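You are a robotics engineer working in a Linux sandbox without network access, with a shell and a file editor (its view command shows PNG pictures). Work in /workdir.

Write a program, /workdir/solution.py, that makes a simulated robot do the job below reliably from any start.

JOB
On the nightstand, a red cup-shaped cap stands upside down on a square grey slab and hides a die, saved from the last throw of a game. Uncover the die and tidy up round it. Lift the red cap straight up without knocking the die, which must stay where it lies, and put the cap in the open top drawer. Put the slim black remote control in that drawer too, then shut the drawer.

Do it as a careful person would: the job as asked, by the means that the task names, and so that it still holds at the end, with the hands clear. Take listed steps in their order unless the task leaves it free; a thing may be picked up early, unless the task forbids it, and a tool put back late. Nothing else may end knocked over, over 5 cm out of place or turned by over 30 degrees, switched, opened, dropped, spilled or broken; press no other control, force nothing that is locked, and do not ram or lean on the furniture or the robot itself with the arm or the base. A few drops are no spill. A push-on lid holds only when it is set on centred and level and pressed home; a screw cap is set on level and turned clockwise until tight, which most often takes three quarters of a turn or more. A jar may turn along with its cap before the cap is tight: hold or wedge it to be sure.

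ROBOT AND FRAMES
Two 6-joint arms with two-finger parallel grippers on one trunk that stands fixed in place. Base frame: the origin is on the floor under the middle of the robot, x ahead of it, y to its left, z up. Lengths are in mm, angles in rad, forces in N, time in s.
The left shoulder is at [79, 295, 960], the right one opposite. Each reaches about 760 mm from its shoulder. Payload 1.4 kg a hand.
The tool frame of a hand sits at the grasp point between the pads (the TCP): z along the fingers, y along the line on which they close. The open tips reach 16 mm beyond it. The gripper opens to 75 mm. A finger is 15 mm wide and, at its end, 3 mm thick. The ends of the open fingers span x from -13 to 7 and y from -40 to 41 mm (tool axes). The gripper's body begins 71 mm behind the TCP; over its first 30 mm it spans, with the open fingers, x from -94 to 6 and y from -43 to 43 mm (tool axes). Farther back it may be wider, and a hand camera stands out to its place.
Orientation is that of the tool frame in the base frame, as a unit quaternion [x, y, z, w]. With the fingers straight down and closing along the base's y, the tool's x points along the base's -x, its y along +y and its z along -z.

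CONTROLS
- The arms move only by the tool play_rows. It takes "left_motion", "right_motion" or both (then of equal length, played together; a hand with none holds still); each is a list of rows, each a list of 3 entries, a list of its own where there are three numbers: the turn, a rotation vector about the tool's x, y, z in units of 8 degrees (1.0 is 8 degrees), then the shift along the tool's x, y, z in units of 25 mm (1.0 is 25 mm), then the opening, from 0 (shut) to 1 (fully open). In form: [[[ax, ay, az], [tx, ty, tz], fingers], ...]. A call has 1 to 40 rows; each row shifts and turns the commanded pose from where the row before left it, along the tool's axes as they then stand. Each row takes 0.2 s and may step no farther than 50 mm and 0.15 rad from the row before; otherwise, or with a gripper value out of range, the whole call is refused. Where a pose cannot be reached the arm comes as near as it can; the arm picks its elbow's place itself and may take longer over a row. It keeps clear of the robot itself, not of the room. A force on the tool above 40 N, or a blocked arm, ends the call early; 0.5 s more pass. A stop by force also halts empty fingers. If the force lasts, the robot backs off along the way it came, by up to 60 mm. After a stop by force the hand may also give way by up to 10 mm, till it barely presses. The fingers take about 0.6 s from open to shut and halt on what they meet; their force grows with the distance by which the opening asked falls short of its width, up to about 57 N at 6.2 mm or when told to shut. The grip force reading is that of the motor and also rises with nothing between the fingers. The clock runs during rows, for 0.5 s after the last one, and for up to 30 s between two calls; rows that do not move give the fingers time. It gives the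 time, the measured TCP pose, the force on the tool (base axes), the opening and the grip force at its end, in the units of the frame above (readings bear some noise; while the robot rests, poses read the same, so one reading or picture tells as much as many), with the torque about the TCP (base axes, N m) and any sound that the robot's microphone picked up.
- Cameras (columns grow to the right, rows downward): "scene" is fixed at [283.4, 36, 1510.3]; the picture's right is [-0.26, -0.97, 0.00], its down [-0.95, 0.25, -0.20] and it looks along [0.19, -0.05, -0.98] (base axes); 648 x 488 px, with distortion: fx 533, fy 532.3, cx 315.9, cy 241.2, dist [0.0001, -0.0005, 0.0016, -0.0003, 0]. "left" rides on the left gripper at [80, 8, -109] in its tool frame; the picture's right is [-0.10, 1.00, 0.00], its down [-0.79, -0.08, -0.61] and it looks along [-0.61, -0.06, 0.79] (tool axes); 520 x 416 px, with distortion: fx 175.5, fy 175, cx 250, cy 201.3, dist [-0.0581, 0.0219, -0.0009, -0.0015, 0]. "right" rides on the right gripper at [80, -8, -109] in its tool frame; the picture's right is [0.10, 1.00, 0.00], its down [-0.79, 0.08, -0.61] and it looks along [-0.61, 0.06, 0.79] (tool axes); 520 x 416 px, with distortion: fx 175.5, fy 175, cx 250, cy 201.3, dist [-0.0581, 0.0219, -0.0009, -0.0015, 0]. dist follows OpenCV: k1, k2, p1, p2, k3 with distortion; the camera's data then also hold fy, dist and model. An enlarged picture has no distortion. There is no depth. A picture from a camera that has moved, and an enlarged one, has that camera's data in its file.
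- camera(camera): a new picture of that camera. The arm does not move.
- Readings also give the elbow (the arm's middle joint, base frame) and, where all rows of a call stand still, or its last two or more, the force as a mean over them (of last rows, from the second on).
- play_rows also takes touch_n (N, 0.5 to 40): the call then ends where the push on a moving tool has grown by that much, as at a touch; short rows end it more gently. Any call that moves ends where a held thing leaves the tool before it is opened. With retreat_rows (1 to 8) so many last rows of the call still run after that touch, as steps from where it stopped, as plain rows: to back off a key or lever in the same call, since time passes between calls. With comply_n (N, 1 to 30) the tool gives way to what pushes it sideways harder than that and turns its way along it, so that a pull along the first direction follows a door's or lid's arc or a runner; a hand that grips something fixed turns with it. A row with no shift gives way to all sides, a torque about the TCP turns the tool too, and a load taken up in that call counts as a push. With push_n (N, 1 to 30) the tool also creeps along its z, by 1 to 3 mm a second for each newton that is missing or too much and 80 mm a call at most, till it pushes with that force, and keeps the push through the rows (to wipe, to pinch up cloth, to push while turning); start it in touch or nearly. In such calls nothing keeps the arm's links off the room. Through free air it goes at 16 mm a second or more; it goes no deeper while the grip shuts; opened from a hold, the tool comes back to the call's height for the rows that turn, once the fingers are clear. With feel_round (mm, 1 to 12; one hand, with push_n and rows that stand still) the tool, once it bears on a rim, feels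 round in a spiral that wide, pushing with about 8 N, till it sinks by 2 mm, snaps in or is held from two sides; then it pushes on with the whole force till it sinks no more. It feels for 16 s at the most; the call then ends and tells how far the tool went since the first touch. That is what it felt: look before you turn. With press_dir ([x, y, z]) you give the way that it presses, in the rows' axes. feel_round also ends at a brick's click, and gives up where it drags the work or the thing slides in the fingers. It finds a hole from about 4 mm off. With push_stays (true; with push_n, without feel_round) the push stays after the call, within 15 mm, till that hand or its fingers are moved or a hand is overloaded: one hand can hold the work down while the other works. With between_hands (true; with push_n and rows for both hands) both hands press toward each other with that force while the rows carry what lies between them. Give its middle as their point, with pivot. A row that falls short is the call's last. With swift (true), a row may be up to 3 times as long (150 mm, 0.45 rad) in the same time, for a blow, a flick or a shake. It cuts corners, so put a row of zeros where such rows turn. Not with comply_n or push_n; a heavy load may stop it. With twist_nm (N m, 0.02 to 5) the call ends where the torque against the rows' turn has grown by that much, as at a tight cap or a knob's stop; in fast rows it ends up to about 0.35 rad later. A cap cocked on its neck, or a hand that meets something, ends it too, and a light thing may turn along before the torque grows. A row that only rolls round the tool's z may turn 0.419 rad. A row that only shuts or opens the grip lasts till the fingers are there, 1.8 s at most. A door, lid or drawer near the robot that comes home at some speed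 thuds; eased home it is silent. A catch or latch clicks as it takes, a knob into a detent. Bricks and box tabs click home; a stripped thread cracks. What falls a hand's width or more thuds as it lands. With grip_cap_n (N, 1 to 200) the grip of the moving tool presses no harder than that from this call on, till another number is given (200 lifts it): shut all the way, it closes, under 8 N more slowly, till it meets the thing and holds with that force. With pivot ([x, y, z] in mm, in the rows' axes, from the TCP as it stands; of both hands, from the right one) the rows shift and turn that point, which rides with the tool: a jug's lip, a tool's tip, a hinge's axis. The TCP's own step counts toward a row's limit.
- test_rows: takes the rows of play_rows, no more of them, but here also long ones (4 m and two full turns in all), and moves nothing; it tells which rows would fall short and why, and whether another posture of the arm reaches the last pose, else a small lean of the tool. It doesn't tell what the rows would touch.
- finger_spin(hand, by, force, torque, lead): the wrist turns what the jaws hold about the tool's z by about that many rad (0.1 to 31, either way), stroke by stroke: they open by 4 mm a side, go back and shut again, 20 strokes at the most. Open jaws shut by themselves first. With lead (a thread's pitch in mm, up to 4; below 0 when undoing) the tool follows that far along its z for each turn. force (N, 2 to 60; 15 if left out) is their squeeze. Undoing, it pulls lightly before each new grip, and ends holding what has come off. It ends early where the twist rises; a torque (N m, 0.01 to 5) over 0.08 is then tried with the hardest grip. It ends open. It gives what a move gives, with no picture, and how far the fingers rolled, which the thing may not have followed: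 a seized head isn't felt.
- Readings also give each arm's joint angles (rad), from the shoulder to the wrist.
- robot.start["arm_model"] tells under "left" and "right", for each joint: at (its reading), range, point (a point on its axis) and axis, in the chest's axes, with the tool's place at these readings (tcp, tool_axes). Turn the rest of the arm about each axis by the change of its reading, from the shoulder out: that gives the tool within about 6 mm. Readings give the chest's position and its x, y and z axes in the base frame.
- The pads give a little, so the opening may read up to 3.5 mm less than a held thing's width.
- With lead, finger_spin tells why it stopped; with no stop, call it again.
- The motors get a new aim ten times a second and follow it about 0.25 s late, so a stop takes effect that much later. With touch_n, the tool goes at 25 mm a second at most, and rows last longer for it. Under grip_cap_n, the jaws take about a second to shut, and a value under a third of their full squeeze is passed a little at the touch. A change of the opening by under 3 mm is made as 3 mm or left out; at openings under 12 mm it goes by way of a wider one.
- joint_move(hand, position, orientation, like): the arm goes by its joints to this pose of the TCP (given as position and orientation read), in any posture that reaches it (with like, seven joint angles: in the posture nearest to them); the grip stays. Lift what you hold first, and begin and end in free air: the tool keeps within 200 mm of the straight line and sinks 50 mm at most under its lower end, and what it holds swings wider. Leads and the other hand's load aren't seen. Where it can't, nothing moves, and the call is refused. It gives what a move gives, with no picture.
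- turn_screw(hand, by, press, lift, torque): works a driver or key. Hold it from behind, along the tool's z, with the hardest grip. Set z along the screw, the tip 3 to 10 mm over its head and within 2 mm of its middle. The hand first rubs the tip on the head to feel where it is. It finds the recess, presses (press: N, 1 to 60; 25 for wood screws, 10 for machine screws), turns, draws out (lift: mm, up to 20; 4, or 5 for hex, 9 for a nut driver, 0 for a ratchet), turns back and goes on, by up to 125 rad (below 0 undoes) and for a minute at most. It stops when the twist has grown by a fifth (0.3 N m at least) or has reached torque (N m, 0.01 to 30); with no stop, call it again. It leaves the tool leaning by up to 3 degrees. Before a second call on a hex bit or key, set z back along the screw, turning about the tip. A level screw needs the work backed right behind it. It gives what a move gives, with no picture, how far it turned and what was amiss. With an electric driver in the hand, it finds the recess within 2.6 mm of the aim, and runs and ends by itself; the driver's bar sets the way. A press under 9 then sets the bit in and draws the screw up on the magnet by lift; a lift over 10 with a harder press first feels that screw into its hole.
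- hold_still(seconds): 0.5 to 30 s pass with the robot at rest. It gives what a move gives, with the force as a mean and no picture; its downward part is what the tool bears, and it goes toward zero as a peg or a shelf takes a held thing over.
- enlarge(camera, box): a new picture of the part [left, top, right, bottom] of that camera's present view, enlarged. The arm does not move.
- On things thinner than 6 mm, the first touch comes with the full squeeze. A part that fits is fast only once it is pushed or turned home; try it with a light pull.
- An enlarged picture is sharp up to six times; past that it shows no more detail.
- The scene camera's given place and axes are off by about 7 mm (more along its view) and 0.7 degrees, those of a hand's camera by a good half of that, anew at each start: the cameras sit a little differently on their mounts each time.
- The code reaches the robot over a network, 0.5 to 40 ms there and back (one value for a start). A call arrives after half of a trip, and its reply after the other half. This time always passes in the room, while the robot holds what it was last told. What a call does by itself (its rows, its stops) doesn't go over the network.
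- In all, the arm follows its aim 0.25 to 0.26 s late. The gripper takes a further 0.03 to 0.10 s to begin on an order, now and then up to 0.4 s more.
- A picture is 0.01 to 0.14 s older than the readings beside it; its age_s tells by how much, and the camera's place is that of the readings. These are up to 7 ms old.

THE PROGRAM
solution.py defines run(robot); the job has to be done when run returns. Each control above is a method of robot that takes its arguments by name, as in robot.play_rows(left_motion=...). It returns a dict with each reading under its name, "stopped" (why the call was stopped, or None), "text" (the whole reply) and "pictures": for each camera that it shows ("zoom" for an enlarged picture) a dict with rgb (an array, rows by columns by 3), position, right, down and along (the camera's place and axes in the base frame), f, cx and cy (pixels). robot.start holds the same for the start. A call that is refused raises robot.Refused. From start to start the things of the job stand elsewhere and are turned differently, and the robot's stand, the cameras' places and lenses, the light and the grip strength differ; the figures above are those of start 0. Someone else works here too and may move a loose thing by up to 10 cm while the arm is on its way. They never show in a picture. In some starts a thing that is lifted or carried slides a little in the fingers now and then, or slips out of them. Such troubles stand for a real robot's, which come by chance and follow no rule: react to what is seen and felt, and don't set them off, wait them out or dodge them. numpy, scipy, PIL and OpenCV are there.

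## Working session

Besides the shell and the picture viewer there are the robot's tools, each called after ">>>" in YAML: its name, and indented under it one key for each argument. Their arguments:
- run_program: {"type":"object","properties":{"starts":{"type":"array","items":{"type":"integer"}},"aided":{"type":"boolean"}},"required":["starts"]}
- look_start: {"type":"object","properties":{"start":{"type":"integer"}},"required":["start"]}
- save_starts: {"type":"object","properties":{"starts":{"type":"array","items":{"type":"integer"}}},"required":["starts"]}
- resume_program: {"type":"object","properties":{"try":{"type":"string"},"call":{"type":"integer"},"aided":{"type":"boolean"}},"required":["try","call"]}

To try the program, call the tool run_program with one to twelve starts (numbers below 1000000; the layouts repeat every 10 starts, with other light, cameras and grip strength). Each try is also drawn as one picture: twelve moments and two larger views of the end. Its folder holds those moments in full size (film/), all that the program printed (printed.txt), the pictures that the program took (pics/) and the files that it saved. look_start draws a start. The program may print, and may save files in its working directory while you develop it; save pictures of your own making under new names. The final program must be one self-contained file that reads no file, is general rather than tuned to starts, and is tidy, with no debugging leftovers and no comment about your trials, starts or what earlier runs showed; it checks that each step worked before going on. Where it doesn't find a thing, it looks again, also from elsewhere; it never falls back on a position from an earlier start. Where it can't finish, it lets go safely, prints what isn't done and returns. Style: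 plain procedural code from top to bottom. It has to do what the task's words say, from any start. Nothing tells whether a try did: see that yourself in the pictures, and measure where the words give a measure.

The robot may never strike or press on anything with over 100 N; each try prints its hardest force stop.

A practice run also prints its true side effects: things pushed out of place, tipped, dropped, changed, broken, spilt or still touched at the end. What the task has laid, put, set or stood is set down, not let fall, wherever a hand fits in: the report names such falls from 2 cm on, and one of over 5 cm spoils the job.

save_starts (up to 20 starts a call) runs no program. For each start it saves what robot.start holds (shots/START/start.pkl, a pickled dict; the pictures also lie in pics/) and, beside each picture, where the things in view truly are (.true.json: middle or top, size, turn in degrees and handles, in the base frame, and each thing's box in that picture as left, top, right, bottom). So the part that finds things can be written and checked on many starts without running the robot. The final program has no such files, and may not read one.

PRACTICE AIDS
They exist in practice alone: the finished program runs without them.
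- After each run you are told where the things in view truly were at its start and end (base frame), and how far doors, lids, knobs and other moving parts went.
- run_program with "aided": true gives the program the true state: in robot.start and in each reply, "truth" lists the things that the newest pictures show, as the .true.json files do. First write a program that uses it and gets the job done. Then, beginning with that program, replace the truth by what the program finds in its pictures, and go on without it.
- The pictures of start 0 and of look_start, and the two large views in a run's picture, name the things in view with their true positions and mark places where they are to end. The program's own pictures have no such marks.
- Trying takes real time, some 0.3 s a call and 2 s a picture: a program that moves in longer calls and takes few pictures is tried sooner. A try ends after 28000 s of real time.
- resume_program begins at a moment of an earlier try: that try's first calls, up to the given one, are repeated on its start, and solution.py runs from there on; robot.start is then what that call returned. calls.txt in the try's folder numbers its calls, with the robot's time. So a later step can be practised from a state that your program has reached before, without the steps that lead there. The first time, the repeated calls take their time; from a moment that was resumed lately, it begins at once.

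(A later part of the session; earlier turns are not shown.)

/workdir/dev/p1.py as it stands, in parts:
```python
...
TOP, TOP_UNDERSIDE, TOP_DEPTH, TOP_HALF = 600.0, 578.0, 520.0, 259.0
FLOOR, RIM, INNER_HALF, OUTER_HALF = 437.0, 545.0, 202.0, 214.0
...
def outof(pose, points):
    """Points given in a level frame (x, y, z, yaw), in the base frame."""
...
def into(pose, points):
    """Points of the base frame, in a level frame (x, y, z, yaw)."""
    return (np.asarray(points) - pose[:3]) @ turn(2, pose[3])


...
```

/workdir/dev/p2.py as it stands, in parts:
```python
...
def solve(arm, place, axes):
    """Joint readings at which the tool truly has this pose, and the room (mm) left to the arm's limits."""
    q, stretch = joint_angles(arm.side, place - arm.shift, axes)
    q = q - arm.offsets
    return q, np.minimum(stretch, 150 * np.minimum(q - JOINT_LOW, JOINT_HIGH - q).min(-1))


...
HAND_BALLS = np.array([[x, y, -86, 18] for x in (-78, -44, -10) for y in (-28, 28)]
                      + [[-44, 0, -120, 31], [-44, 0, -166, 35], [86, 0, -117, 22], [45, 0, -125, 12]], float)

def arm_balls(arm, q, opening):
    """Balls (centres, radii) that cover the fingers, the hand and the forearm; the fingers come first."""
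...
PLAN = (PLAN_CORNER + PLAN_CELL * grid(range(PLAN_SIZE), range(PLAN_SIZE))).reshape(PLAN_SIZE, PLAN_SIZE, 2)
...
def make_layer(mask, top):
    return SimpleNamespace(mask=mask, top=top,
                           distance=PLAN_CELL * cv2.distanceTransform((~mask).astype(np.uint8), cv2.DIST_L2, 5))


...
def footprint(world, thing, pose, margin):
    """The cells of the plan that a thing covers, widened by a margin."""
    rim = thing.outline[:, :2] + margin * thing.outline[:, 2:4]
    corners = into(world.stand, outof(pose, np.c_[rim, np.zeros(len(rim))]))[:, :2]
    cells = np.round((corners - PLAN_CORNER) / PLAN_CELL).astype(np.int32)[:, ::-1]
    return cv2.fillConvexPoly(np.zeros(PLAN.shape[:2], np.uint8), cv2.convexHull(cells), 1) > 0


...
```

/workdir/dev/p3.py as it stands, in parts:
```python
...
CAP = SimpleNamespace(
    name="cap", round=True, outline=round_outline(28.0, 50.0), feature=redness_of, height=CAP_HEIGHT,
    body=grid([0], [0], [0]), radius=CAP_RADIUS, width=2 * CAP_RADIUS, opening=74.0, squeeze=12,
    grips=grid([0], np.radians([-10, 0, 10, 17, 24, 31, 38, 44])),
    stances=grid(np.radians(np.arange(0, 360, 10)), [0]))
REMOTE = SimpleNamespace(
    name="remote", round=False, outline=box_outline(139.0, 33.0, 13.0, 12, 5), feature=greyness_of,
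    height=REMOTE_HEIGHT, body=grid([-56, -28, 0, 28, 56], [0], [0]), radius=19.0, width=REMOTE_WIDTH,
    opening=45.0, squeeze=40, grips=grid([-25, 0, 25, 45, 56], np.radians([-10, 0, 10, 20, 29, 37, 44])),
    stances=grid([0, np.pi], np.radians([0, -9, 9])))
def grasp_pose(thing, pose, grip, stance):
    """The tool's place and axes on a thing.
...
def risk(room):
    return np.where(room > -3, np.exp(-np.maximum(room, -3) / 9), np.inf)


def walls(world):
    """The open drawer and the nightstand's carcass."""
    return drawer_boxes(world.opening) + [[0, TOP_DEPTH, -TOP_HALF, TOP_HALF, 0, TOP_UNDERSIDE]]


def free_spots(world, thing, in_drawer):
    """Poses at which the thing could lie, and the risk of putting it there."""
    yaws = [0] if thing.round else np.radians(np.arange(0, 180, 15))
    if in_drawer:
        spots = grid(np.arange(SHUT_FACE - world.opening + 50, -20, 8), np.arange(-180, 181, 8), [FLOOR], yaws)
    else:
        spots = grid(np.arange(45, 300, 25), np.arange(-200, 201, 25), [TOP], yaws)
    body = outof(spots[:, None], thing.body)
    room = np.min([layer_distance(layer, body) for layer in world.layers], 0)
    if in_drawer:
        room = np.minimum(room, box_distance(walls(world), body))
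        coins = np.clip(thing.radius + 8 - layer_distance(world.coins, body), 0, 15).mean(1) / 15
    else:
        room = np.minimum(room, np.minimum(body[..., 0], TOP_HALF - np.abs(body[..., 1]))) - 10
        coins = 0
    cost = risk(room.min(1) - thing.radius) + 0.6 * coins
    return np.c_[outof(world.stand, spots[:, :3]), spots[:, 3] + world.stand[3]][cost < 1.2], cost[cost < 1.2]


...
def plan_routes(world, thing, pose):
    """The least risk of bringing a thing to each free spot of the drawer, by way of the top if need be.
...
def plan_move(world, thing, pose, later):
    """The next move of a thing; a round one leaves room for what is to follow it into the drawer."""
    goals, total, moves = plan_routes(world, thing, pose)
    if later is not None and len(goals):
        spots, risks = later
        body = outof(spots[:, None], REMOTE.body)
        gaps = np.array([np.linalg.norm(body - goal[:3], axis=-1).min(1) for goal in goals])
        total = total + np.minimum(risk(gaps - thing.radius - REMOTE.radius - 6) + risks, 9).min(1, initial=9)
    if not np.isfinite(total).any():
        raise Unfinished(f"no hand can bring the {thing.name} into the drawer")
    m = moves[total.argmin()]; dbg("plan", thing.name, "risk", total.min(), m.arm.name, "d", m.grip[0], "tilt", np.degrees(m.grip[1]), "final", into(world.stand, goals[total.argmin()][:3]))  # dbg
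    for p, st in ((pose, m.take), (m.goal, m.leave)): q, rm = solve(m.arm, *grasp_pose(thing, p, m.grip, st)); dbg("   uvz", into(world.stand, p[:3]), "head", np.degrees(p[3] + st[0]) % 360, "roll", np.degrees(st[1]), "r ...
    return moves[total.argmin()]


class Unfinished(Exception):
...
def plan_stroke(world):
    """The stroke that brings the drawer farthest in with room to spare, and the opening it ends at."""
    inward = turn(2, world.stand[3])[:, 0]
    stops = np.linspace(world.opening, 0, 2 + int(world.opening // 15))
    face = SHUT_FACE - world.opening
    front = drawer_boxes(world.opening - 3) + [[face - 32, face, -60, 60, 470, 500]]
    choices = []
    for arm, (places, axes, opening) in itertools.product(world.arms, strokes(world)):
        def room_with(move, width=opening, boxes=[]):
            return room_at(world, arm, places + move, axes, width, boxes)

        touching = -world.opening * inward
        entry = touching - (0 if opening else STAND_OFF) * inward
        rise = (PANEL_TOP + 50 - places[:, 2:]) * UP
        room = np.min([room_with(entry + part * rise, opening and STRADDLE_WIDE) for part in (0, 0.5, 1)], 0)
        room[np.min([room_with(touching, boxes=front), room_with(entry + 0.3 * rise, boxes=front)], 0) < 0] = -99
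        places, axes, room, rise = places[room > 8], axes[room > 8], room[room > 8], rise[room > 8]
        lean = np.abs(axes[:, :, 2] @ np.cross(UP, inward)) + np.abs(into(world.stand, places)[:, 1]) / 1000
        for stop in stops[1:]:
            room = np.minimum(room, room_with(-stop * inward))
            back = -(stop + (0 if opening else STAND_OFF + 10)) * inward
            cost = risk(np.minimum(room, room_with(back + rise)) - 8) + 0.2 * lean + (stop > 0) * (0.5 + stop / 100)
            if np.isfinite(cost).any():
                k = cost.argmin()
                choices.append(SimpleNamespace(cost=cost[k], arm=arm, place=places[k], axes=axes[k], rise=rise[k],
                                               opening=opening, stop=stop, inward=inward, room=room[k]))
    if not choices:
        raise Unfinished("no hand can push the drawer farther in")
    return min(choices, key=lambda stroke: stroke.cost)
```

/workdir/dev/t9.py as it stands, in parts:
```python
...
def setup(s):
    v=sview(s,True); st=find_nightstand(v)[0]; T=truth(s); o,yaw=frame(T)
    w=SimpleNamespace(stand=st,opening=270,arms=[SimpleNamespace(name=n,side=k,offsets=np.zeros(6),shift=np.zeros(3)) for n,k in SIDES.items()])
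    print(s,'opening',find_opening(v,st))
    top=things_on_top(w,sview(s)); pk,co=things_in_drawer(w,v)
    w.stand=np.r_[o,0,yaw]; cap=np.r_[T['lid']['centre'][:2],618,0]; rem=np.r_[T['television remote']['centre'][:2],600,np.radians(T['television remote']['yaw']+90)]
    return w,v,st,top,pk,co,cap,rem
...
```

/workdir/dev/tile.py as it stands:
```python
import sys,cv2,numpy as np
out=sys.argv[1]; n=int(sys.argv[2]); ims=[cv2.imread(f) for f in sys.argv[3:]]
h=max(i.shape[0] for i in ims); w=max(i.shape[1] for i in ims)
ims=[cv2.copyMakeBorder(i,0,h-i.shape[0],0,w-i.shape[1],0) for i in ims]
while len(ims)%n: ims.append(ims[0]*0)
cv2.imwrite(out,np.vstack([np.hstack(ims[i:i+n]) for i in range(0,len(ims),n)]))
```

View /workdir/dev/a.png

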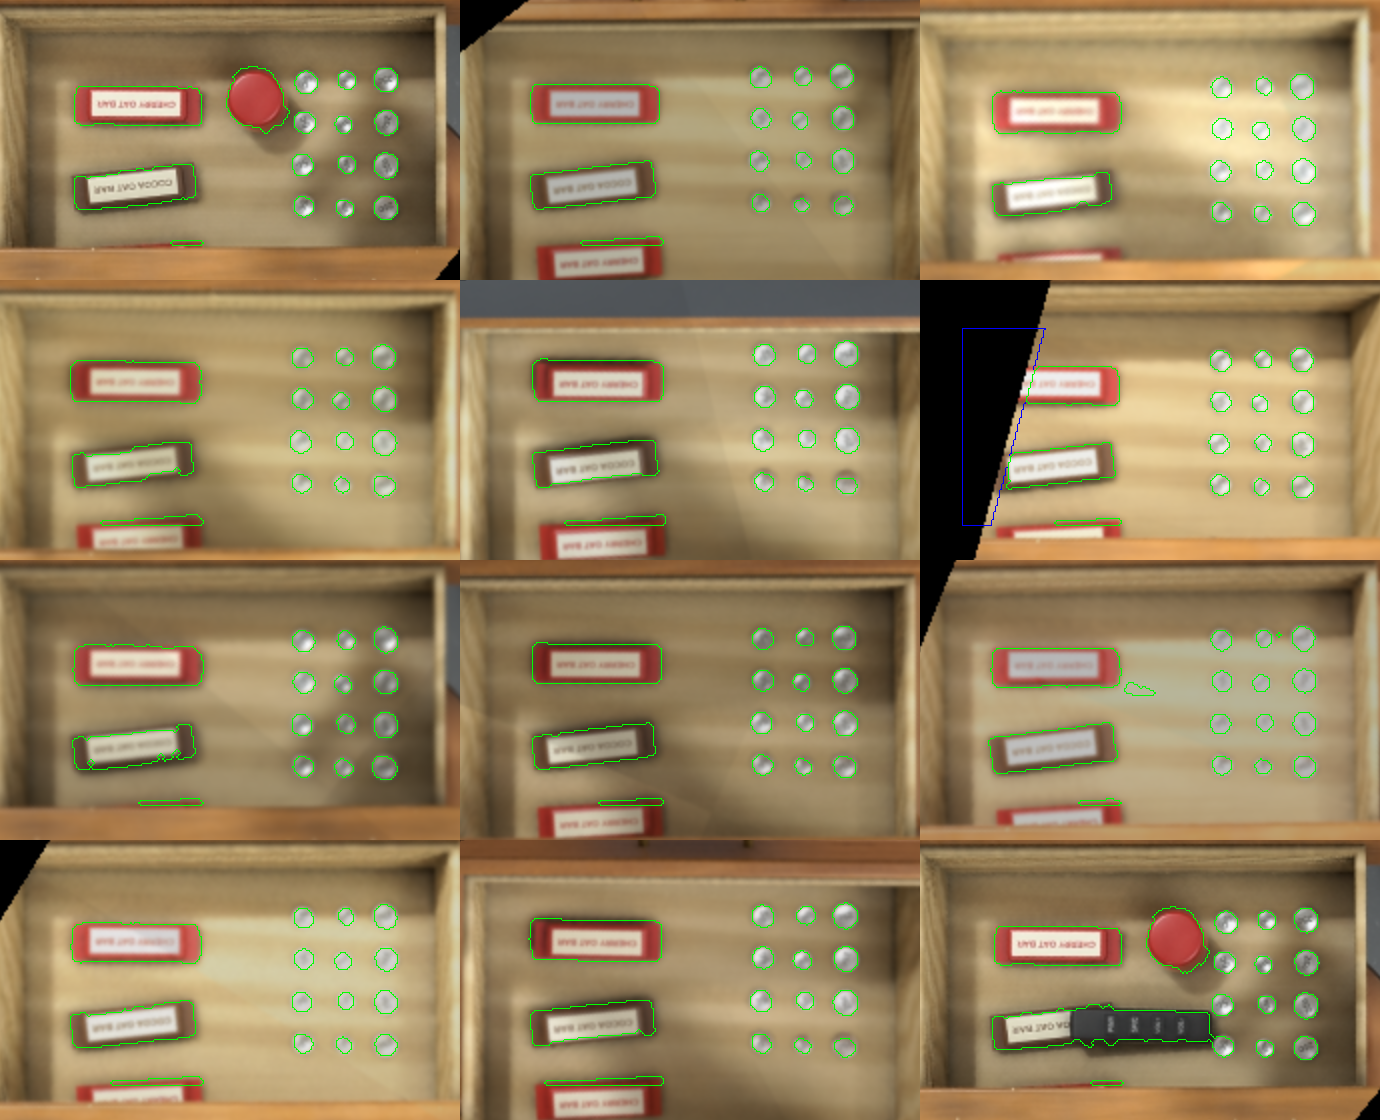

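```bash
cd /workdir/dev && (python3 t9.py 1 2 3 4 5 > o1.txt 2>&1 & python3 t9.py 6 7 8 9 10 > o2.txt 2>&1; wait); cat o1.txt o2.txt | cut -c1-150
```

```text
1 opening 269.0
plan cap risk 1.84 left d 0.00 tilt 17.00 final [-78.0, 20.0, 437.0]
   uvz [137.8, 177.5, 618.0] head 350.00 roll 0.00 reach 62.92 room 104.37
   uvz [70.0, 175.0, 600.0] head 335.00 roll 0.00 reach 87.96 room 68.37
plan cap risk 1.55 right d 0.00 tilt 44.00 final [-78.0, 20.0, 437.0]
   uvz [70.0, 175.0, 600.0] head 45.00 roll 0.00 reach 45.18 room 67.62
   uvz [-78.0, 20.0, 437.0] head 355.00 roll 0.00 reach 42.83 room 21.49
plan remote risk 1.22 left d 45.00 tilt 44.00 final [-150.0, 68.0, 437.0]
   uvz [250.2, 101.8, 600.0] head 296.00 roll -9.00 reach 23.22 room 31.07
   uvz [-150.0, 68.0, 437.0] head 315.00 roll 0.00 reach 37.27 room 9.87
stroke right 0.00 to 0.00 uvz [4.8, -93.5, 544.2] z [7.9, -2.1, -5.7] y [5.5, -1.5, 8.2] room 14.82 cost 0.53 7.0s 0.3s
2 opening 260.0
plan cap risk 1.65 left d 0.00 tilt 44.00 final [-78.0, 20.0, 437.0]
   uvz [138.0, 177.0, 618.0] head 350.00 roll 0.00 reach 40.43 room 48.07
   uvz [-78.0, 20.0, 437.0] head 310.00 roll 0.00 reach 42.68 room 21.49
plan remote risk 1.38 left d 45.00 tilt 44.00 final [-150.0, 68.0, 437.0]
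   uvz [175.0, 94.0, 600.0] head 5.00 roll 9.00 reach 16.43 room 20.23
   uvz [-150.0, 68.0, 437.0] head 270.00 roll 0.00 reach 52.37 room 9.87
stroke right 44.00 to 99.47 uvz [44.0, -78.0, 551.0] z [0.0, 0.0, -10.0] y [-10.0, 0.0, 0.0] room 24.32 cost 1.67
stroke left 0.00 to 0.00 uvz [4.9, 93.0, 514.2] z [8.2, 0.0, -5.7] y [5.7, 0.0, 8.2] room 22.73 cost 0.21 7.0s 0.4s
3 opening 270.0
plan cap risk 1.55 left d 0.00 tilt 44.00 final [-78.0, 20.0, 437.0]
   uvz [138.0, 177.0, 618.0] head 350.00 roll 0.00 reach 86.84 room 48.07
   uvz [-78.0, 20.0, 437.0] head 310.00 roll 0.00 reach 48.53 room 21.49
plan remote risk 1.24 left d 45.00 tilt 44.00 final [-150.0, 68.0, 437.0]
   uvz [210.0, 74.0, 600.0] head 3.00 roll 9.00 reach 22.59 room 20.85
   uvz [-150.0, 68.0, 437.0] head 270.00 roll 0.00 reach 52.39 room 9.87
stroke right 44.00 to 99.47 uvz [44.0, 2.0, 551.0] z [0.0, 0.0, -10.0] y [-10.0, 0.0, 0.0] room 24.32 cost 1.66
stroke left 0.00 to 0.00 uvz [8.6, 140.4, 458.1] z [5.5, -1.5, -8.2] y [7.9, -2.1, 5.7] room 11.11 cost 0.77 8.3s 0.4s
4 opening 275.0
plan cap risk 1.35 left d 0.00 tilt 44.00 final [-78.0, 28.0, 437.0]
   uvz [138.0, 177.0, 618.0] head 350.00 roll 0.00 reach 86.84 room 48.07
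   uvz [-78.0, 28.0, 437.0] head 310.00 roll 0.00 reach 49.05 room 21.49
plan remote risk 1.19 right d 56.00 tilt 37.00 final [-158.0, 68.0, 437.0]
   uvz [166.0, 75.0, 600.0] head 20.00 roll 0.00 reach 18.18 room 41.08
   uvz [-158.0, 68.0, 437.0] head 90.00 roll 0.00 reach 57.64 room 11.50
stroke right 44.00 to 99.47 uvz [44.0, 2.0, 551.0] z [0.0, 0.0, -10.0] y [-10.0, 0.0, 0.0] room 24.32 cost 1.66
stroke left 0.00 to 0.00 uvz [8.6, 140.4, 458.1] z [5.5, -1.5, -8.2] y [7.9, -2.1, 5.7] room 11.11 cost 0.77 8.0s 0.4s
5 opening 268.0
plan cap risk 1.33 right d 0.00 tilt 44.00 final [-78.0, 20.0, 437.0]
   uvz [138.0, 177.0, 618.0] head 50.00 roll 0.00 reach 140.80 room 48.02
   uvz [-78.0, 20.0, 437.0] head 40.00 roll 0.00 reach 42.77 room 21.49
plan remote risk 1.12 left d 0.00 tilt 0.00 final [-150.0, 68.0, 437.0]
   uvz [297.0, 85.0, 600.0] head 287.00 roll 0.00 reach 111.46 room 45.00
   uvz [45.0, 150.0, 600.0] head 0.00 roll 0.00 reach 57.86 room 42.00
plan remote risk 0.65 right d 25.00 tilt 0.00 final [-150.0, 68.0, 437.0]
   uvz [45.0, 150.0, 600.0] head 0.00 roll 0.00 reach 55.28 room 42.00
   uvz [-150.0, 68.0, 437.0] head 0.00 roll 0.00 reach 14.71 room 12.34
stroke right 0.00 to 0.00 uvz [6.6, 191.0, 456.3] z [6.8, -1.8, -7.1] y [6.8, -1.8, 7.1] room 31.04 cost 0.15 9.5s 0.2s
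6 opening 267.0
plan cap risk 0.94 left d 0.00 tilt 38.00 final [-86.0, 12.0, 437.0]
   uvz [138.5, 176.8, 618.0] head 330.00 roll 0.00 reach 144.17 room 62.29
   uvz [-86.0, 12.0, 437.0] head 315.00 roll 0.00 reach 22.06 room 23.00
plan remote risk 0.80 left d 0.00 tilt 20.00 final [-126.0, 76.0, 437.0]
   uvz [235.3, 130.8, 600.0] head 305.00 roll 0.00 reach 34.21 room 46.13
   uvz [-126.0, 76.0, 437.0] head 270.00 roll 0.00 reach 12.63 room 11.80
stroke right 0.00 to 0.00 uvz [4.9, -97.0, 514.2] z [8.2, -0.0, -5.7] y [5.7, 0.0, 8.2] room 24.66 cost 0.18 8.3s 0.2s
7 opening 269.0
plan cap risk 1.57 left d 0.00 tilt 44.00 final [-78.0, 20.0, 437.0]
   uvz [138.0, 177.0, 618.0] head 350.00 roll 0.00 reach 86.84 room 48.07
   uvz [-78.0, 20.0, 437.0] head 310.00 roll 0.00 reach 48.53 room 21.49
plan remote risk 1.43 right d 56.00 tilt 37.00 final [-150.0, 68.0, 437.0]
   uvz [161.0, 42.0, 600.0] head 42.00 roll 0.00 reach 35.46 room 8.00
   uvz [-150.0, 68.0, 437.0] head 90.00 roll 0.00 reach 57.53 room 11.00
stroke right 44.00 to 99.47 uvz [44.0, 2.0, 551.0] z [0.0, 0.0, -10.0] y [-10.0, 0.0, 0.0] room 24.32 cost 1.66
stroke left 0.00 to 0.00 uvz [8.6, 140.4, 458.1] z [5.5, -1.5, -8.2] y [7.9, -2.1, 5.7] room 11.11 cost 0.77 8.2s 0.4s
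8 opening 267.0
plan cap risk 1.31 right d 0.00 tilt 44.00 final [-78.0, 20.0, 437.0]
   uvz [138.0, 177.0, 618.0] head 50.00 roll 0.00 reach 140.80 room 46.65
   uvz [-78.0, 20.0, 437.0] head 40.00 roll 0.00 reach 42.77 room 21.49
plan remote risk 1.10 left d 0.00 tilt 0.00 final [-150.0, 68.0, 437.0]
   uvz [257.0, 64.0, 600.0] head 275.00 roll 0.00 reach 91.16 room 45.00
   uvz [45.0, 150.0, 600.0] head 0.00 roll 0.00 reach 57.86 room 45.00
plan remote risk 0.63 right d 25.00 tilt 0.00 final [-150.0, 68.0, 437.0]
   uvz [45.0, 150.0, 600.0] head 0.00 roll 0.00 reach 55.28 room 45.00
   uvz [-150.0, 68.0, 437.0] head 0.00 roll 0.00 reach 14.71 room 12.34
stroke right 0.00 to 0.00 uvz [6.6, 191.0, 456.3] z [6.8, -1.8, -7.1] y [6.8, -1.8, 7.1] room 31.04 cost 0.15 9.2s 0.2s
9 opening 270.0
plan cap risk 1.39 right d 0.00 tilt 44.00 final [-78.0, 20.0, 437.0]
   uvz [138.0, 177.0, 618.0] head 30.00 roll 0.00 reach 141.67 room 53.06
   uvz [-78.0, 20.0, 437.0] head 40.00 roll 0.00 reach 32.51 room 21.49
plan remote risk 1.14 left d 0.00 tilt 20.00 final [-150.0, 68.0, 437.0]
   uvz [301.0, 80.0, 600.0] head 17.00 roll 0.00 reach 109.01 room 46.13
   uvz [45.0, 150.0, 600.0] head 0.00 roll 0.00 reach 55.04 room 46.00
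plan remote risk 0.68 right d -25.00 tilt 20.00 final [-150.0, 68.0, 437.0]
   uvz [45.0, 150.0, 600.0] head 0.00 roll 0.00 reach 78.40 room 46.13
   uvz [-150.0, 68.0, 437.0] head 0.00 roll 0.00 reach 14.82 room 11.39
stroke right 0.00 to 0.00 uvz [5.6, 194.8, 484.2] z [7.1, -4.1, -5.7] y [5.0, -2.9, 8.2] room 28.01 cost 0.23 8.0s 0.1s
10 opening 274.0
plan cap risk 1.42 left d 0.00 tilt 44.00 final [-78.0, 20.0, 437.0]
   uvz [138.0, 177.0, 618.0] head 350.00 roll 0.00 reach 86.84 room 48.07
   uvz [-78.0, 20.0, 437.0] head 310.00 roll 0.00 reach 48.53 room 21.49
plan remote risk 1.16 left d 45.00 tilt 44.00 final [-150.0, 68.0, 437.0]
   uvz [185.0, 60.0, 600.0] head 7.00 roll 0.00 reach 13.81 room 19.93
   uvz [-150.0, 68.0, 437.0] head 270.00 roll 0.00 reach 52.39 room 9.87
stroke right 44.00 to 99.47 uvz [44.0, 2.0, 551.0] z [0.0, 0.0, -10.0] y [-10.0, 0.0, 0.0] room 24.32 cost 1.66
stroke left 0.00 to 0.00 uvz [8.6, 140.4, 458.1] z [5.5, -1.5, -8.2] y [7.9, -2.1, 5.7] room 11.11 cost 0.77 8.4s 0.4s
```

```bash
cd /workdir/dev && cat > u4.py <<'E'
exec(open('t9.py').read().split("if __name__")[0])
def draw(w,arm,q,opening,thing,pose,pk,co):
    c,r=arm_balls(arm,q,opening); L=into(w.stand,c); k=0.62
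    A=np.full((330,400,3),255,np.uint8); B=A.copy()
    pa=lambda p:(int(200-k*p[1]),int(120-k*p[0])); pb=lambda p:(int(200-k*p[1]),int(320-k*(p[2]-420)))
    for m,col in((co,(200,200,200)),(pk,(160,200,255))):
        for u,v in PLAN[m]: cv2.circle(A,pa((u,v)),1,col,-1)
    for b in walls(w):
        cv2.rectangle(A,pa((b[0],b[2])),pa((b[1],b[3])),(0,90,160),1)
    for b in walls(w)[2:4]: cv2.rectangle(B,pb((0,b[2],FLOOR)),pb((0,b[3],b[5])),(0,90,160),1)
    cv2.line(B,pb((0,-202,FLOOR)),pb((0,202,FLOOR)),(0,90,160))
    for p in into(w.stand,outof(pose,thing.body)): cv2.circle(A,pa(p),int(k*thing.radius),(0,0,255),-1)
    for p,x in zip(L,r): cv2.circle(A,pa(p),int(k*x),(0,0,0),1); cv2.circle(B,pb(p),int(k*x),(0,0,0),1)
    return np.vstack([A,B])
ims=[]
for s in map(int,sys.argv[1:]):
    w,v,st,top,pk,co,cap,rem=setup(s); print(np.degrees(w.stand[3]),w.stand[:2])
    w.coins=make_layer(co,FLOOR); base=[make_layer(pk,FLOOR+18)]
    w.layers=base+[make_layer(top&~footprint(w,REMOTE,rem,8),TOP+20)]
    g,c,_=plan_routes(w,REMOTE,rem)
    w.layers=base+[make_layer(top&~footprint(w,CAP,cap,30),TOP+20)]
    while cap[2]>500: m=plan_move(w,CAP,cap,(g,c)); cap=m.goal
    a=draw(w,m.arm,solve(m.arm,*grasp_pose(CAP,cap,m.grip,m.leave))[0],74,CAP,cap,pk,co)
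    w.layers=base+[make_layer(top&~footprint(w,REMOTE,rem,8),TOP+20),make_layer(footprint(w,CAP,cap,0),FLOOR+52)]
    while rem[2]>500: m=plan_move(w,REMOTE,rem,None); rem=m.goal
    ims.append(np.vstack([a,draw(w,m.arm,solve(m.arm,*grasp_pose(REMOTE,rem,m.grip,m.leave))[0],45,REMOTE,rem,pk,co)]))
cv2.imwrite('a.png',np.hstack(ims))
E
python3 u4.py 2 4 5 6
```

```text
2 opening 260.0
0.0 [522. -37.]
4 opening 275.0
0.0 [472. -37.]
5 opening 268.0
90.0 [537. -28.]
6 opening 267.0
45.0 [501.08 -45.92]
```

View /workdir/dev/a.png

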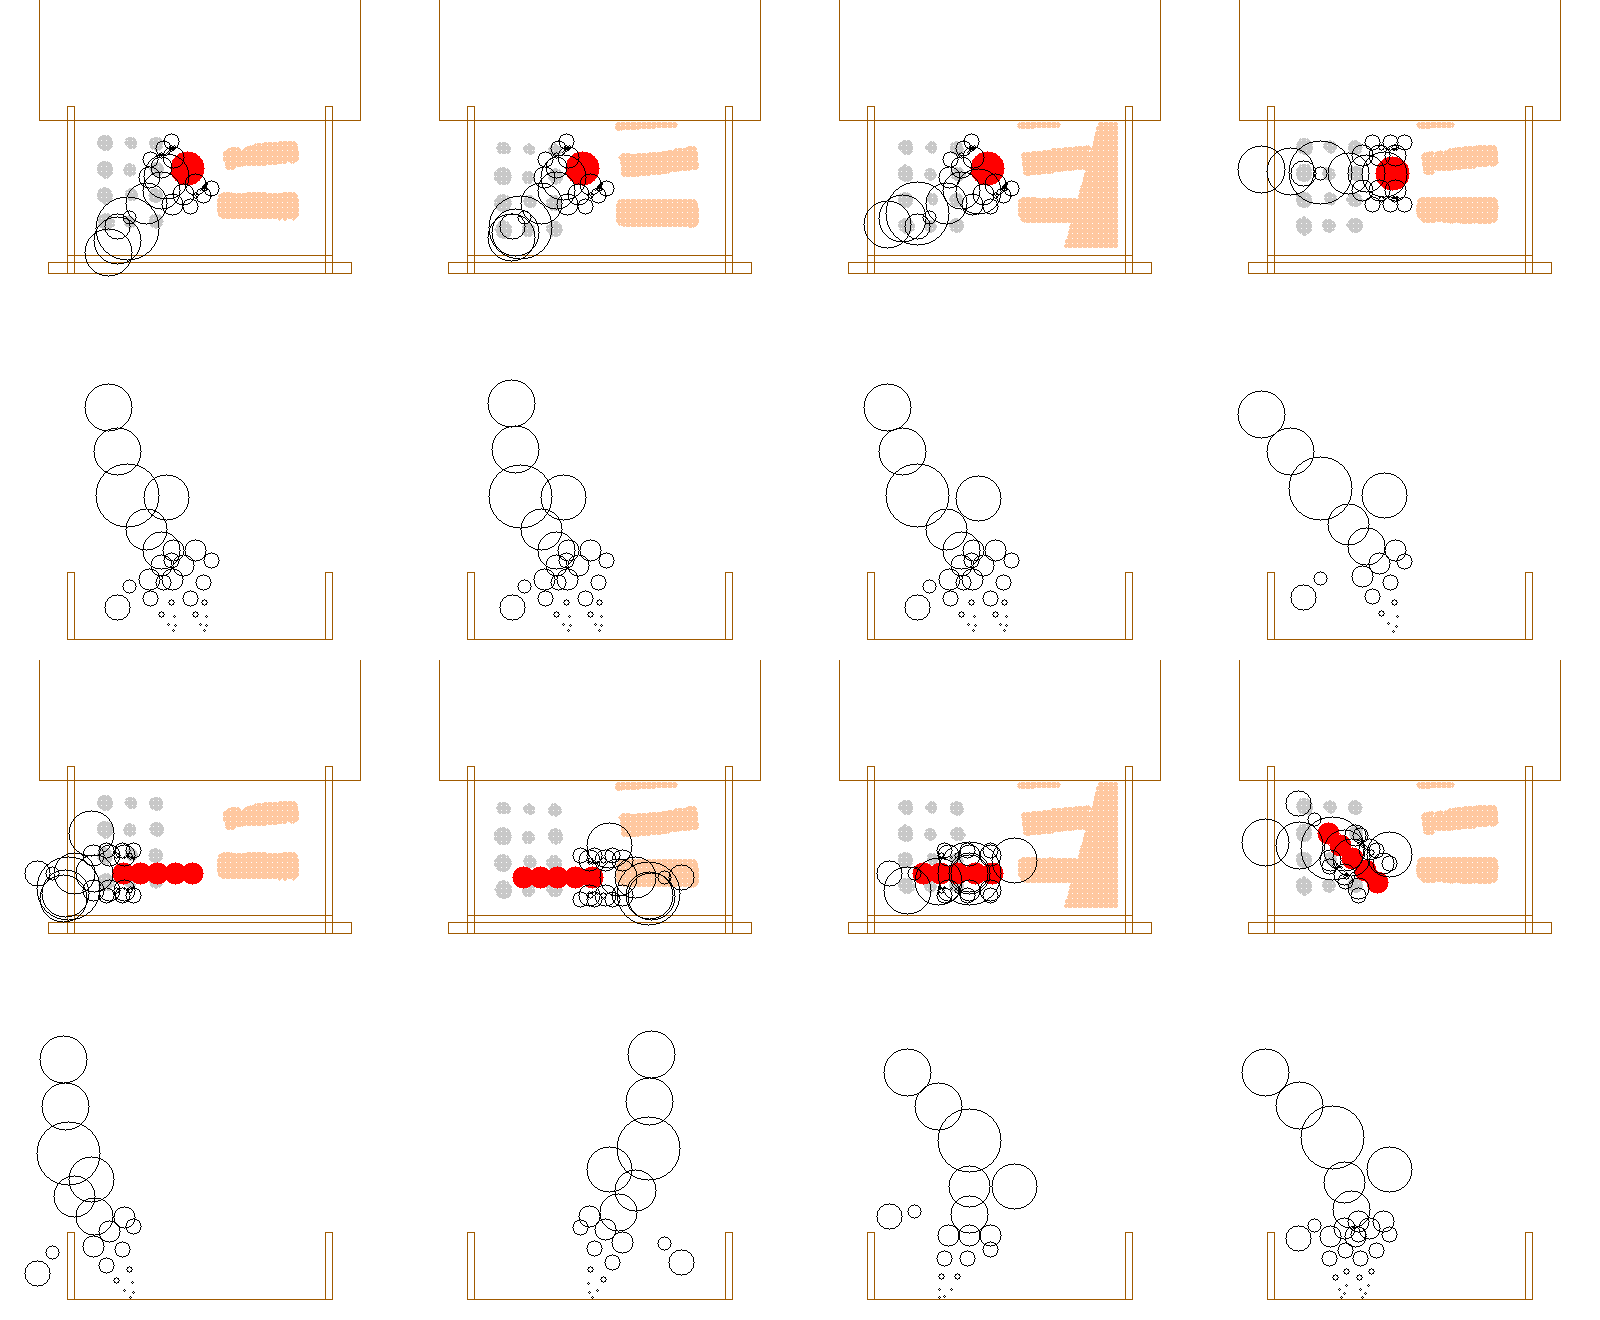

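```bash
cd /workdir/dev && python3 - <<'E'
s=open('p2.py').read()
s=s.replace("""                      + [[-44, 0, -120, 31], [-44, 0, -166, 35], [86, 0, -117, 22], [45, 0, -125, 12]], float)""",
"""                      + [[x, 0, -125, 13] for x in (2, 24, 46)]
                      + [[-44, 0, -120, 31], [-44, 0, -166, 35], [86, 0, -117, 24]], float)""")
open('p2.py','w').write(s)
E
(python3 t9.py 1 2 3 4 5 > o1.txt 2>&1 & python3 t9.py 6 7 8 9 10 > o2.txt 2>&1; wait); cat o1.txt o2.txt | grep -v stroke | cut -c1-150; python3 tile.py a.png 2 ../runs/007_start6/film/*.png 2>/dev/null; ls ../runs/007_start6/film
```

```text
1 opening 269.0
plan cap risk 2.43 left d 0.00 tilt 17.00 final [-78.0, 20.0, 437.0]
   uvz [137.8, 177.5, 618.0] head 350.00 roll 0.00 reach 62.92 room 104.37
   uvz [70.0, 175.0, 600.0] head 335.00 roll 0.00 reach 87.96 room 68.37
plan cap risk 2.14 right d 0.00 tilt 44.00 final [-78.0, 20.0, 437.0]
   uvz [70.0, 175.0, 600.0] head 45.00 roll 0.00 reach 45.18 room 67.62
   uvz [-78.0, 20.0, 437.0] head 355.00 roll 0.00 reach 42.83 room 21.49
plan remote risk 1.83 left d 25.00 tilt 44.00 final [-150.0, 52.0, 437.0]
   uvz [250.2, 101.8, 600.0] head 296.00 roll -9.00 reach 15.75 room 20.61
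   uvz [-150.0, 52.0, 437.0] head 270.00 roll 0.00 reach 4.17 room 3.18
2 opening 260.0
plan cap risk 1.96 left d 0.00 tilt 44.00 final [-78.0, 20.0, 437.0]
   uvz [138.0, 177.0, 618.0] head 350.00 roll 0.00 reach 40.43 room 46.07
   uvz [-78.0, 20.0, 437.0] head 310.00 roll 0.00 reach 42.68 room 21.49
plan remote risk 1.74 left d 45.00 tilt 44.00 final [-174.0, -20.0, 437.0]
   uvz [175.0, 94.0, 600.0] head 5.00 roll 9.00 reach 16.43 room 20.23
   uvz [-174.0, -20.0, 437.0] head 255.00 roll 0.00 reach 44.08 room 8.77
3 opening 270.0
plan cap risk 1.85 left d 0.00 tilt 44.00 final [-78.0, 20.0, 437.0]
   uvz [138.0, 177.0, 618.0] head 350.00 roll 0.00 reach 86.84 room 46.07
   uvz [-78.0, 20.0, 437.0] head 310.00 roll 0.00 reach 48.53 room 21.49
plan remote risk 1.65 left d 56.00 tilt 44.00 final [-150.0, 68.0, 437.0]
   uvz [210.0, 74.0, 600.0] head 3.00 roll 0.00 reach 16.02 room 17.29
   uvz [70.0, -125.0, 600.0] head 300.00 roll 0.00 reach 36.02 room 28.46
plan remote risk 0.58 right d -25.00 tilt 29.00 final [-150.0, 68.0, 437.0]
   uvz [70.0, -125.0, 600.0] head 300.00 roll 0.00 reach 36.86 room 46.44
   uvz [-150.0, 68.0, 437.0] head 90.00 roll 0.00 reach 52.27 room 19.50
4 opening 275.0
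plan cap risk 1.39 left d 0.00 tilt 44.00 final [-78.0, 28.0, 437.0]
   uvz [138.0, 177.0, 618.0] head 350.00 roll 0.00 reach 86.84 room 46.07
   uvz [-78.0, 28.0, 437.0] head 310.00 roll 0.00 reach 49.05 room 21.49
plan remote risk 1.19 right d 56.00 tilt 37.00 final [-158.0, 68.0, 437.0]
   uvz [166.0, 75.0, 600.0] head 20.00 roll 0.00 reach 18.18 room 39.08
   uvz [-158.0, 68.0, 437.0] head 90.00 roll 0.00 reach 57.64 room 11.50
5 opening 268.0
plan cap risk 1.33 right d 0.00 tilt 44.00 final [-78.0, 20.0, 437.0]
   uvz [138.0, 177.0, 618.0] head 50.00 roll 0.00 reach 140.80 room 46.85
   uvz [-78.0, 20.0, 437.0] head 40.00 roll 0.00 reach 42.77 room 21.49
plan remote risk 1.16 left d 0.00 tilt 10.00 final [-150.0, 68.0, 437.0]
   uvz [297.0, 85.0, 600.0] head 287.00 roll 0.00 reach 130.70 room 43.86
   uvz [45.0, 100.0, 600.0] head 0.00 roll 0.00 reach 54.30 room 45.63
plan remote risk 0.69 right d -25.00 tilt 20.00 final [-150.0, 68.0, 437.0]
   uvz [45.0, 100.0, 600.0] head 0.00 roll 0.00 reach 47.81 room 46.13
   uvz [-150.0, 68.0, 437.0] head 0.00 roll 0.00 reach 46.27 room 11.39
6 opening 267.0
plan cap risk 0.98 left d 0.00 tilt 38.00 final [-86.0, 12.0, 437.0]
   uvz [138.5, 176.8, 618.0] head 330.00 roll 0.00 reach 144.17 room 62.29
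   uvz [-86.0, 12.0, 437.0] head 315.00 roll 0.00 reach 22.06 room 22.60
plan remote risk 0.80 left d 0.00 tilt 20.00 final [-126.0, 76.0, 437.0]
   uvz [235.3, 130.8, 600.0] head 305.00 roll 0.00 reach 34.21 room 46.13
   uvz [-126.0, 76.0, 437.0] head 270.00 roll 0.00 reach 12.63 room 11.80
7 opening 269.0
plan cap risk 1.60 left d 0.00 tilt 44.00 final [-78.0, 20.0, 437.0]
   uvz [138.0, 177.0, 618.0] head 350.00 roll 0.00 reach 86.84 room 46.07
   uvz [-78.0, 20.0, 437.0] head 310.00 roll 0.00 reach 48.53 room 21.49
plan remote risk 1.43 right d 56.00 tilt 37.00 final [-150.0, 68.0, 437.0]
   uvz [161.0, 42.0, 600.0] head 42.00 roll 0.00 reach 35.46 room 8.00
   uvz [-150.0, 68.0, 437.0] head 90.00 roll 0.00 reach 57.53 room 11.00
8 opening 267.0
plan cap risk 1.31 right d 0.00 tilt 44.00 final [-78.0, 20.0, 437.0]
   uvz [138.0, 177.0, 618.0] head 50.00 roll 0.00 reach 140.80 room 46.65
   uvz [-78.0, 20.0, 437.0] head 40.00 roll 0.00 reach 42.77 room 21.49
plan remote risk 1.14 left d 0.00 tilt 0.00 final [-150.0, 68.0, 437.0]
   uvz [257.0, 64.0, 600.0] head 275.00 roll 0.00 reach 91.16 room 45.00
   uvz [45.0, 150.0, 600.0] head 0.00 roll 0.00 reach 57.86 room 45.00
plan remote risk 0.67 right d -25.00 tilt 20.00 final [-150.0, 68.0, 437.0]
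   uvz [45.0, 150.0, 600.0] head 0.00 roll 0.00 reach 83.31 room 46.13
   uvz [-150.0, 68.0, 437.0] head 0.00 roll 0.00 reach 46.27 room 11.39
9 opening 270.0
plan cap risk 1.41 right d 0.00 tilt 44.00 final [-158.0, 28.0, 437.0]
   uvz [138.0, 177.0, 618.0] head 30.00 roll 0.00 reach 141.67 room 53.06
   uvz [-158.0, 28.0, 437.0] head 310.00 roll 0.00 reach 17.49 room 16.19
plan remote risk 1.21 left d 0.00 tilt 20.00 final [-78.0, 60.0, 437.0]
   uvz [301.0, 80.0, 600.0] head 17.00 roll 0.00 reach 109.01 room 46.13
   uvz [45.0, 150.0, 600.0] head 0.00 roll 0.00 reach 55.04 room 46.00
plan remote risk 0.75 right d 0.00 tilt 20.00 final [-78.0, 60.0, 437.0]
   uvz [45.0, 150.0, 600.0] head 0.00 roll 0.00 reach 97.74 room 46.00
   uvz [-78.0, 60.0, 437.0] head 30.00 roll 0.00 reach 14.90 room 9.92
10 opening 274.0
plan cap risk 1.68 left d 0.00 tilt 44.00 final [-150.0, 28.0, 437.0]
   uvz [138.0, 177.0, 618.0] head 350.00 roll 0.00 reach 86.84 room 46.07
   uvz [-150.0, 28.0, 437.0] head 240.00 roll 0.00 reach 51.54 room 14.76
plan remote risk 1.31 right d 56.00 tilt 44.00 final [-54.0, 60.0, 437.0]
   uvz [185.0, 60.0, 600.0] head 7.00 roll 0.00 reach 19.31 room 21.11
   uvz [-54.0, 60.0, 437.0] head 75.00 roll 0.00 reach 46.41 room 9.45
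00_0s.png
01_18s.png
02_34s.png
03_62s.png
04_82s.png
05_100s.png
06_128s.png
07_151s.png
08_178s.png
09_220s.png
10_246s.png
11_277s.png
```

```bash
cd /workdir/dev && python3 - <<'E'
s=open('p3.py').read()
s=s.replace("np.where(room > -3, np.exp(-np.maximum(room, -3) / 9), np.inf)","np.where(room > -3, 4 * np.exp(-np.maximum(room, -3) / 5.5), np.inf)")
s=s.replace("[cost < 1.2], cost[cost < 1.2]","[cost < 2.5], cost[cost < 2.5]")
s=s.replace("+ risks, 9).min(1, initial=9)","+ risks, 20).min(1, initial=20)")
s=s.replace("cost = risk(np.minimum(room, room_with(back + rise)) - 8)","cost = risk(np.minimum(room, room_with(back + rise)) - 4)")
open('p3.py','w').write(s)
E
(python3 t9.py 1 2 3 4 5 > o1.txt 2>&1 & python3 t9.py 6 7 8 9 10 > o2.txt 2>&1; wait); cat o1.txt o2.txt | sed 's/roll 0.00//; s/\.00//g; s/\.0\([],]\)/\1/g; s/ y \[[^]]*\]//' | cut -c1-150
```

```text
1 opening 269.0
plan cap risk 2.79 left d 0 tilt 17 final [-86, 20, 437]
   uvz [137.8, 177.5, 618] head 350  reach 62.92 room 104.37
   uvz [70, 175, 600] head 335  reach 87.96 room 68.37
plan cap risk 2.51 right d 0 tilt 44 final [-86, 20, 437]
   uvz [70, 175, 600] head 45  reach 45.18 room 67.62
   uvz [-86, 20, 437] head 345  reach 43.09 room 25.65
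plan remote risk 2.33 left d 45 tilt 44 final [-150, 108, 437]
   uvz [250.2, 101.8, 600] head 296 roll -9 reach 23.22 room 29.07
   uvz [45, 150, 600] head 315  reach 119.10 room 40.39
plan remote risk 1.36 left d 56 tilt 10 final [-150, 108, 437]
   uvz [45, 150, 600] head 315  reach 92.20 room 42.79
   uvz [-150, 108, 437] head 315  reach 18.14 room 13.53
stroke right 0 to 0 uvz [4.8, -93.5, 544.2] z [7.9, -2.1, -5.7] room 14.82 cost 0.62 9.5s 0.6s
2 opening 260.0
plan cap risk 2.31 left d 0 tilt 44 final [-78, 20, 437]
   uvz [138, 177, 618] head 350  reach 40.43 room 46.07
   uvz [-78, 20, 437] head 310  reach 42.68 room 21.49
plan remote risk 2.12 left d 45 tilt 44 final [-86, 116, 437]
   uvz [175, 94, 600] head 5 roll 9 reach 16.43 room 20.23
   uvz [95, 75, 600] head 330  reach 82.70 room 46.66
plan remote risk 1.05 left d -25 tilt 44 final [-86, 116, 437]
   uvz [95, 75, 600] head 330  reach 16.28 room 19.04
   uvz [-86, 116, 437] head 45  reach 29.10 room 20.53
stroke right 44 to 99.47 uvz [44, -78, 551] z [0, 0, -10] room 24.32 cost 1.61
stroke left 0 to 0 uvz [4.9, 93, 514.2] z [8.2, 0, -5.7] room 22.73 cost 0.15 9.6s 0.6s
3 opening 270.0
plan cap risk 1.84 left d 0 tilt 44 final [-78, 20, 437]
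   uvz [138, 177, 618] head 340  reach 87.31 room 45.78
   uvz [-78, 20, 437] head 310  reach 48.53 room 21.49
plan remote risk 1.68 left d 45 tilt 44 final [-150, 68, 437]
   uvz [210, 74, 600] head 3 roll 9 reach 22.59 room 18.85
   uvz [70, -100, 600] head 285  reach 19.30 room 17.29
plan remote risk 0.66 right d -25 tilt 20 final [-150, 68, 437]
   uvz [70, -100, 600] head 105  reach 19.51 room 46.13
   uvz [-150, 68, 437] head 90  reach 47.79 room 19.50
stroke right 44 to 99.47 uvz [44, 2, 551] z [0, 0, -10] room 24.32 cost 1.59
stroke left 0 to 28.42 uvz [8.8, 93, 518.1] z [5.7, 0, -8.2] room 26.34 cost 0.87
stroke left 0 to 0 uvz [6.7, 188, 456.3] z [7.1, 0, -7.1] room 26.93 cost 0.10 11.9s 0.6s
4 opening 275.0
plan cap risk 1.38 left d 0 tilt 44 final [-78, 28, 437]
   uvz [138, 177, 618] head 340  reach 87.31 room 45.78
   uvz [-78, 28, 437] head 310  reach 49.05 room 21.49
plan remote risk 1.33 right d 45 tilt 44 final [-142, 100, 437]
   uvz [166, 75, 600] head 20  reach 28.85 room 20.29
   uvz [95, 25, 600] head 45  reach 107.07 room 34.87
plan remote risk 0.75 right d -25 tilt 37 final [-142, 100, 437]
   uvz [95, 25, 600] head 45  reach 23.82 room 35.18
   uvz [-142, 100, 437] head 75  reach 44.89 room 20.17
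stroke right 44 to 99.47 uvz [44, 2, 551] z [0, 0, -10] room 24.32 cost 1.59
stroke left 0 to 28.42 uvz [8.8, 93, 518.1] z [5.7, 0, -8.2] room 26.34 cost 0.87
stroke left 0 to 0 uvz [6.7, 188, 456.3] z [7.1, 0, -7.1] room 26.93 cost 0.10 10.9s 0.7s
5 opening 268.0
plan cap risk 1.29 right d 0 tilt 44 final [-142, 20, 437]
   uvz [138, 177, 618] head 50  reach 140.80 room 46.85
   uvz [-142, 20, 437] head 320  reach 39.40 room 23.71
plan remote risk 1.40 left d 0 tilt 0 final [-62, 68, 437]
   uvz [297, 85, 600] head 287  reach 111.46 room 45
   uvz [45, 125, 600] head 0  reach 38.24 room 45
plan remote risk 0.89 right d -25 tilt 20 final [-62, 68, 437]
   uvz [45, 125, 600] head 0  reach 65.89 room 46.13
   uvz [-62, 68, 437] head 0  reach 18.04 room 11.43
stroke right 0 to 0 uvz [6.6, 191, 456.3] z [6.8, -1.8, -7.1] room 31.04 cost 0.10 9.7s 0.2s
6 opening 267.0
plan cap risk 0.92 left d 0 tilt 38 final [-86, 12, 437]
   uvz [138.5, 176.8, 618] head 340  reach 139.52 room 54.19
   uvz [-86, 12, 437] head 315  reach 22.06 room 22.60
plan remote risk 0.96 left d 0 tilt 20 final [-126, 76, 437]
   uvz [235.3, 130.8, 600] head 305  reach 34.21 room 46.13
   uvz [-126, 76, 437] head 270  reach 12.63 room 11.80
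stroke right 0 to 0 uvz [4.9, -97, 514.2] z [8.2, -0, -5.7] room 24.66 cost 0.11 9.1s 0.3s
7 opening 269.0
plan cap risk 1.78 left d 0 tilt 44 final [-78, 20, 437]
   uvz [138, 177, 618] head 340  reach 87.31 room 45.78
   uvz [-78, 20, 437] head 310  reach 48.53 room 21.49
plan remote risk 1.86 right d 56 tilt 29 final [-150, 68, 437]
   uvz [161, 42, 600] head 42 roll 9 reach 16.50 room 12
   uvz [70, -75, 600] head 75  reach 77.12 room 44.72
plan remote risk 0.52 right d -25 tilt 29 final [-150, 68, 437]
   uvz [70, -75, 600] head 75  reach 41.45 room 46.44
   uvz [-150, 68, 437] head 90  reach 52.27 room 19.50
stroke right 44 to 99.47 uvz [44, 2, 551] z [0, 0, -10] room 24.32 cost 1.59
stroke left 0 to 28.42 uvz [8.8, 93, 518.1] z [5.7, 0, -8.2] room 26.34 cost 0.87
stroke left 0 to 0 uvz [6.7, 188, 456.3] z [7.1, 0, -7.1] room 26.93 cost 0.10 11.5s 0.6s
8 opening 267.0
plan cap risk 1.31 right d 0 tilt 44 final [-78, 20, 437]
   uvz [138, 177, 618] head 50  reach 140.80 room 46.65
   uvz [-78, 20, 437] head 40  reach 42.77 room 21.49
plan remote risk 1.37 left d 0 tilt 0 final [-150, 68, 437]
   uvz [257, 64, 600] head 275  reach 91.16 room 45
   uvz [45, 150, 600] head 0  reach 57.86 room 45
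plan remote risk 0.86 right d -25 tilt 20 final [-150, 68, 437]
   uvz [45, 150, 600] head 0  reach 83.31 room 46.13
   uvz [-150, 68, 437] head 0  reach 46.27 room 11.39
stroke right 0 to 0 uvz [6.6, 191, 456.3] z [6.8, -1.8, -7.1] room 31.04 cost 0.10 10.0s 0.2s
9 opening 270.0
plan cap risk 1.33 right d 0 tilt 44 final [-78, 12, 437]
   uvz [138, 177, 618] head 50  reach 142.26 room 46.65
   uvz [-78, 12, 437] head 40  reach 29.08 room 21.49
plan remote risk 1.33 left d 0 tilt 20 final [-110, 92, 437]
   uvz [301, 80, 600] head 17  reach 109.01 room 46.13
   uvz [45, 150, 600] head 0  reach 55.04 room 46
plan remote risk 0.83 right d -25 tilt 20 final [-110, 92, 437]
   uvz [45, 150, 600] head 0  reach 78.40 room 46.13
   uvz [-110, 92, 437] head 315  reach 22.66 room 13.71
stroke right 0 to 0 uvz [7.2, 193.9, 456.3] z [6.1, -3.5, -7.1] room 26.97 cost 0.17 8.8s 0.2s
10 opening 274.0
plan cap risk 1.62 left d 0 tilt 44 final [-78, 20, 437]
   uvz [138, 177, 618] head 340  reach 87.31 room 45.78
   uvz [-78, 20, 437] head 310  reach 48.53 room 21.49
plan remote risk 1.45 right d 56 tilt 44 final [-150, 68, 437]
   uvz [185, 60, 600] head 7  reach 19.31 room 21.11
   uvz [70, -75, 600] head 90  reach 43.36 room 22.19
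plan remote risk 0.59 right d -25 tilt 29 final [-150, 68, 437]
   uvz [70, -75, 600] head 90  reach 28.45 room 46.44
   uvz [-150, 68, 437] head 90  reach 52.27 room 19.50
stroke right 44 to 99.47 uvz [44, 2, 551] z [0, 0, -10] room 24.32 cost 1.59
stroke left 0 to 28.42 uvz [8.8, 93, 518.1] z [5.7, 0, -8.2] room 26.34 cost 0.87
stroke left 0 to 0 uvz [6.7, 188, 456.3] z [7.1, 0, -7.1] room 26.93 cost 0.10 11.6s 0.7s
```

```bash
cd /workdir && cat > solution.py <<'E'
import numpy as np
from scipy.spatial.transform import Rotation as R
def run(robot):
    r=robot.start; inward=np.array([np.cos(np.radians(45)),np.sin(np.radians(45)),0]); lat=np.cross([0,0,1],inward)
    A=R.from_quat(r['right_orientation']).as_matrix(); p0=np.array(r['right_position']); L=[]
    F=np.array([inward,lat,[0,0,1]])
    for i in range(36):
        r=robot.play_rows(right_motion=[[[0,0,0],(A.T@inward*6/25).tolist(),0.0]])
        t=r['text']; snd=[l for l in t.split('\n') if 'ound' in l or 'click' in l or 'thud' in l]
        L.append(f"{i} {(F@(np.array(r['right_position'])-p0)).round(1)} F {(F@r['right_wrist_force']).round(1)} q {r['right_joint angles']} {r['stopped']} {snd}")
        if r['stopped']: break
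    open('dbg.txt','w').write('\n'.join(L)+'\n'+t)
E
sed -n 118,128p runs/007_start6/calls.txt
```

```text
118 214.9 s play_rows
119 216.7 s play_rows
120 218.4 s play_rows
121 220.3 s play_rows
122 222.0 s play_rows
123 223.7 s play_rows
124 225.4 s play_rows
125 227.1 s play_rows
126 228.6 s play_rows
127 229.9 s play_rows
128 231.2 s play_rows
```

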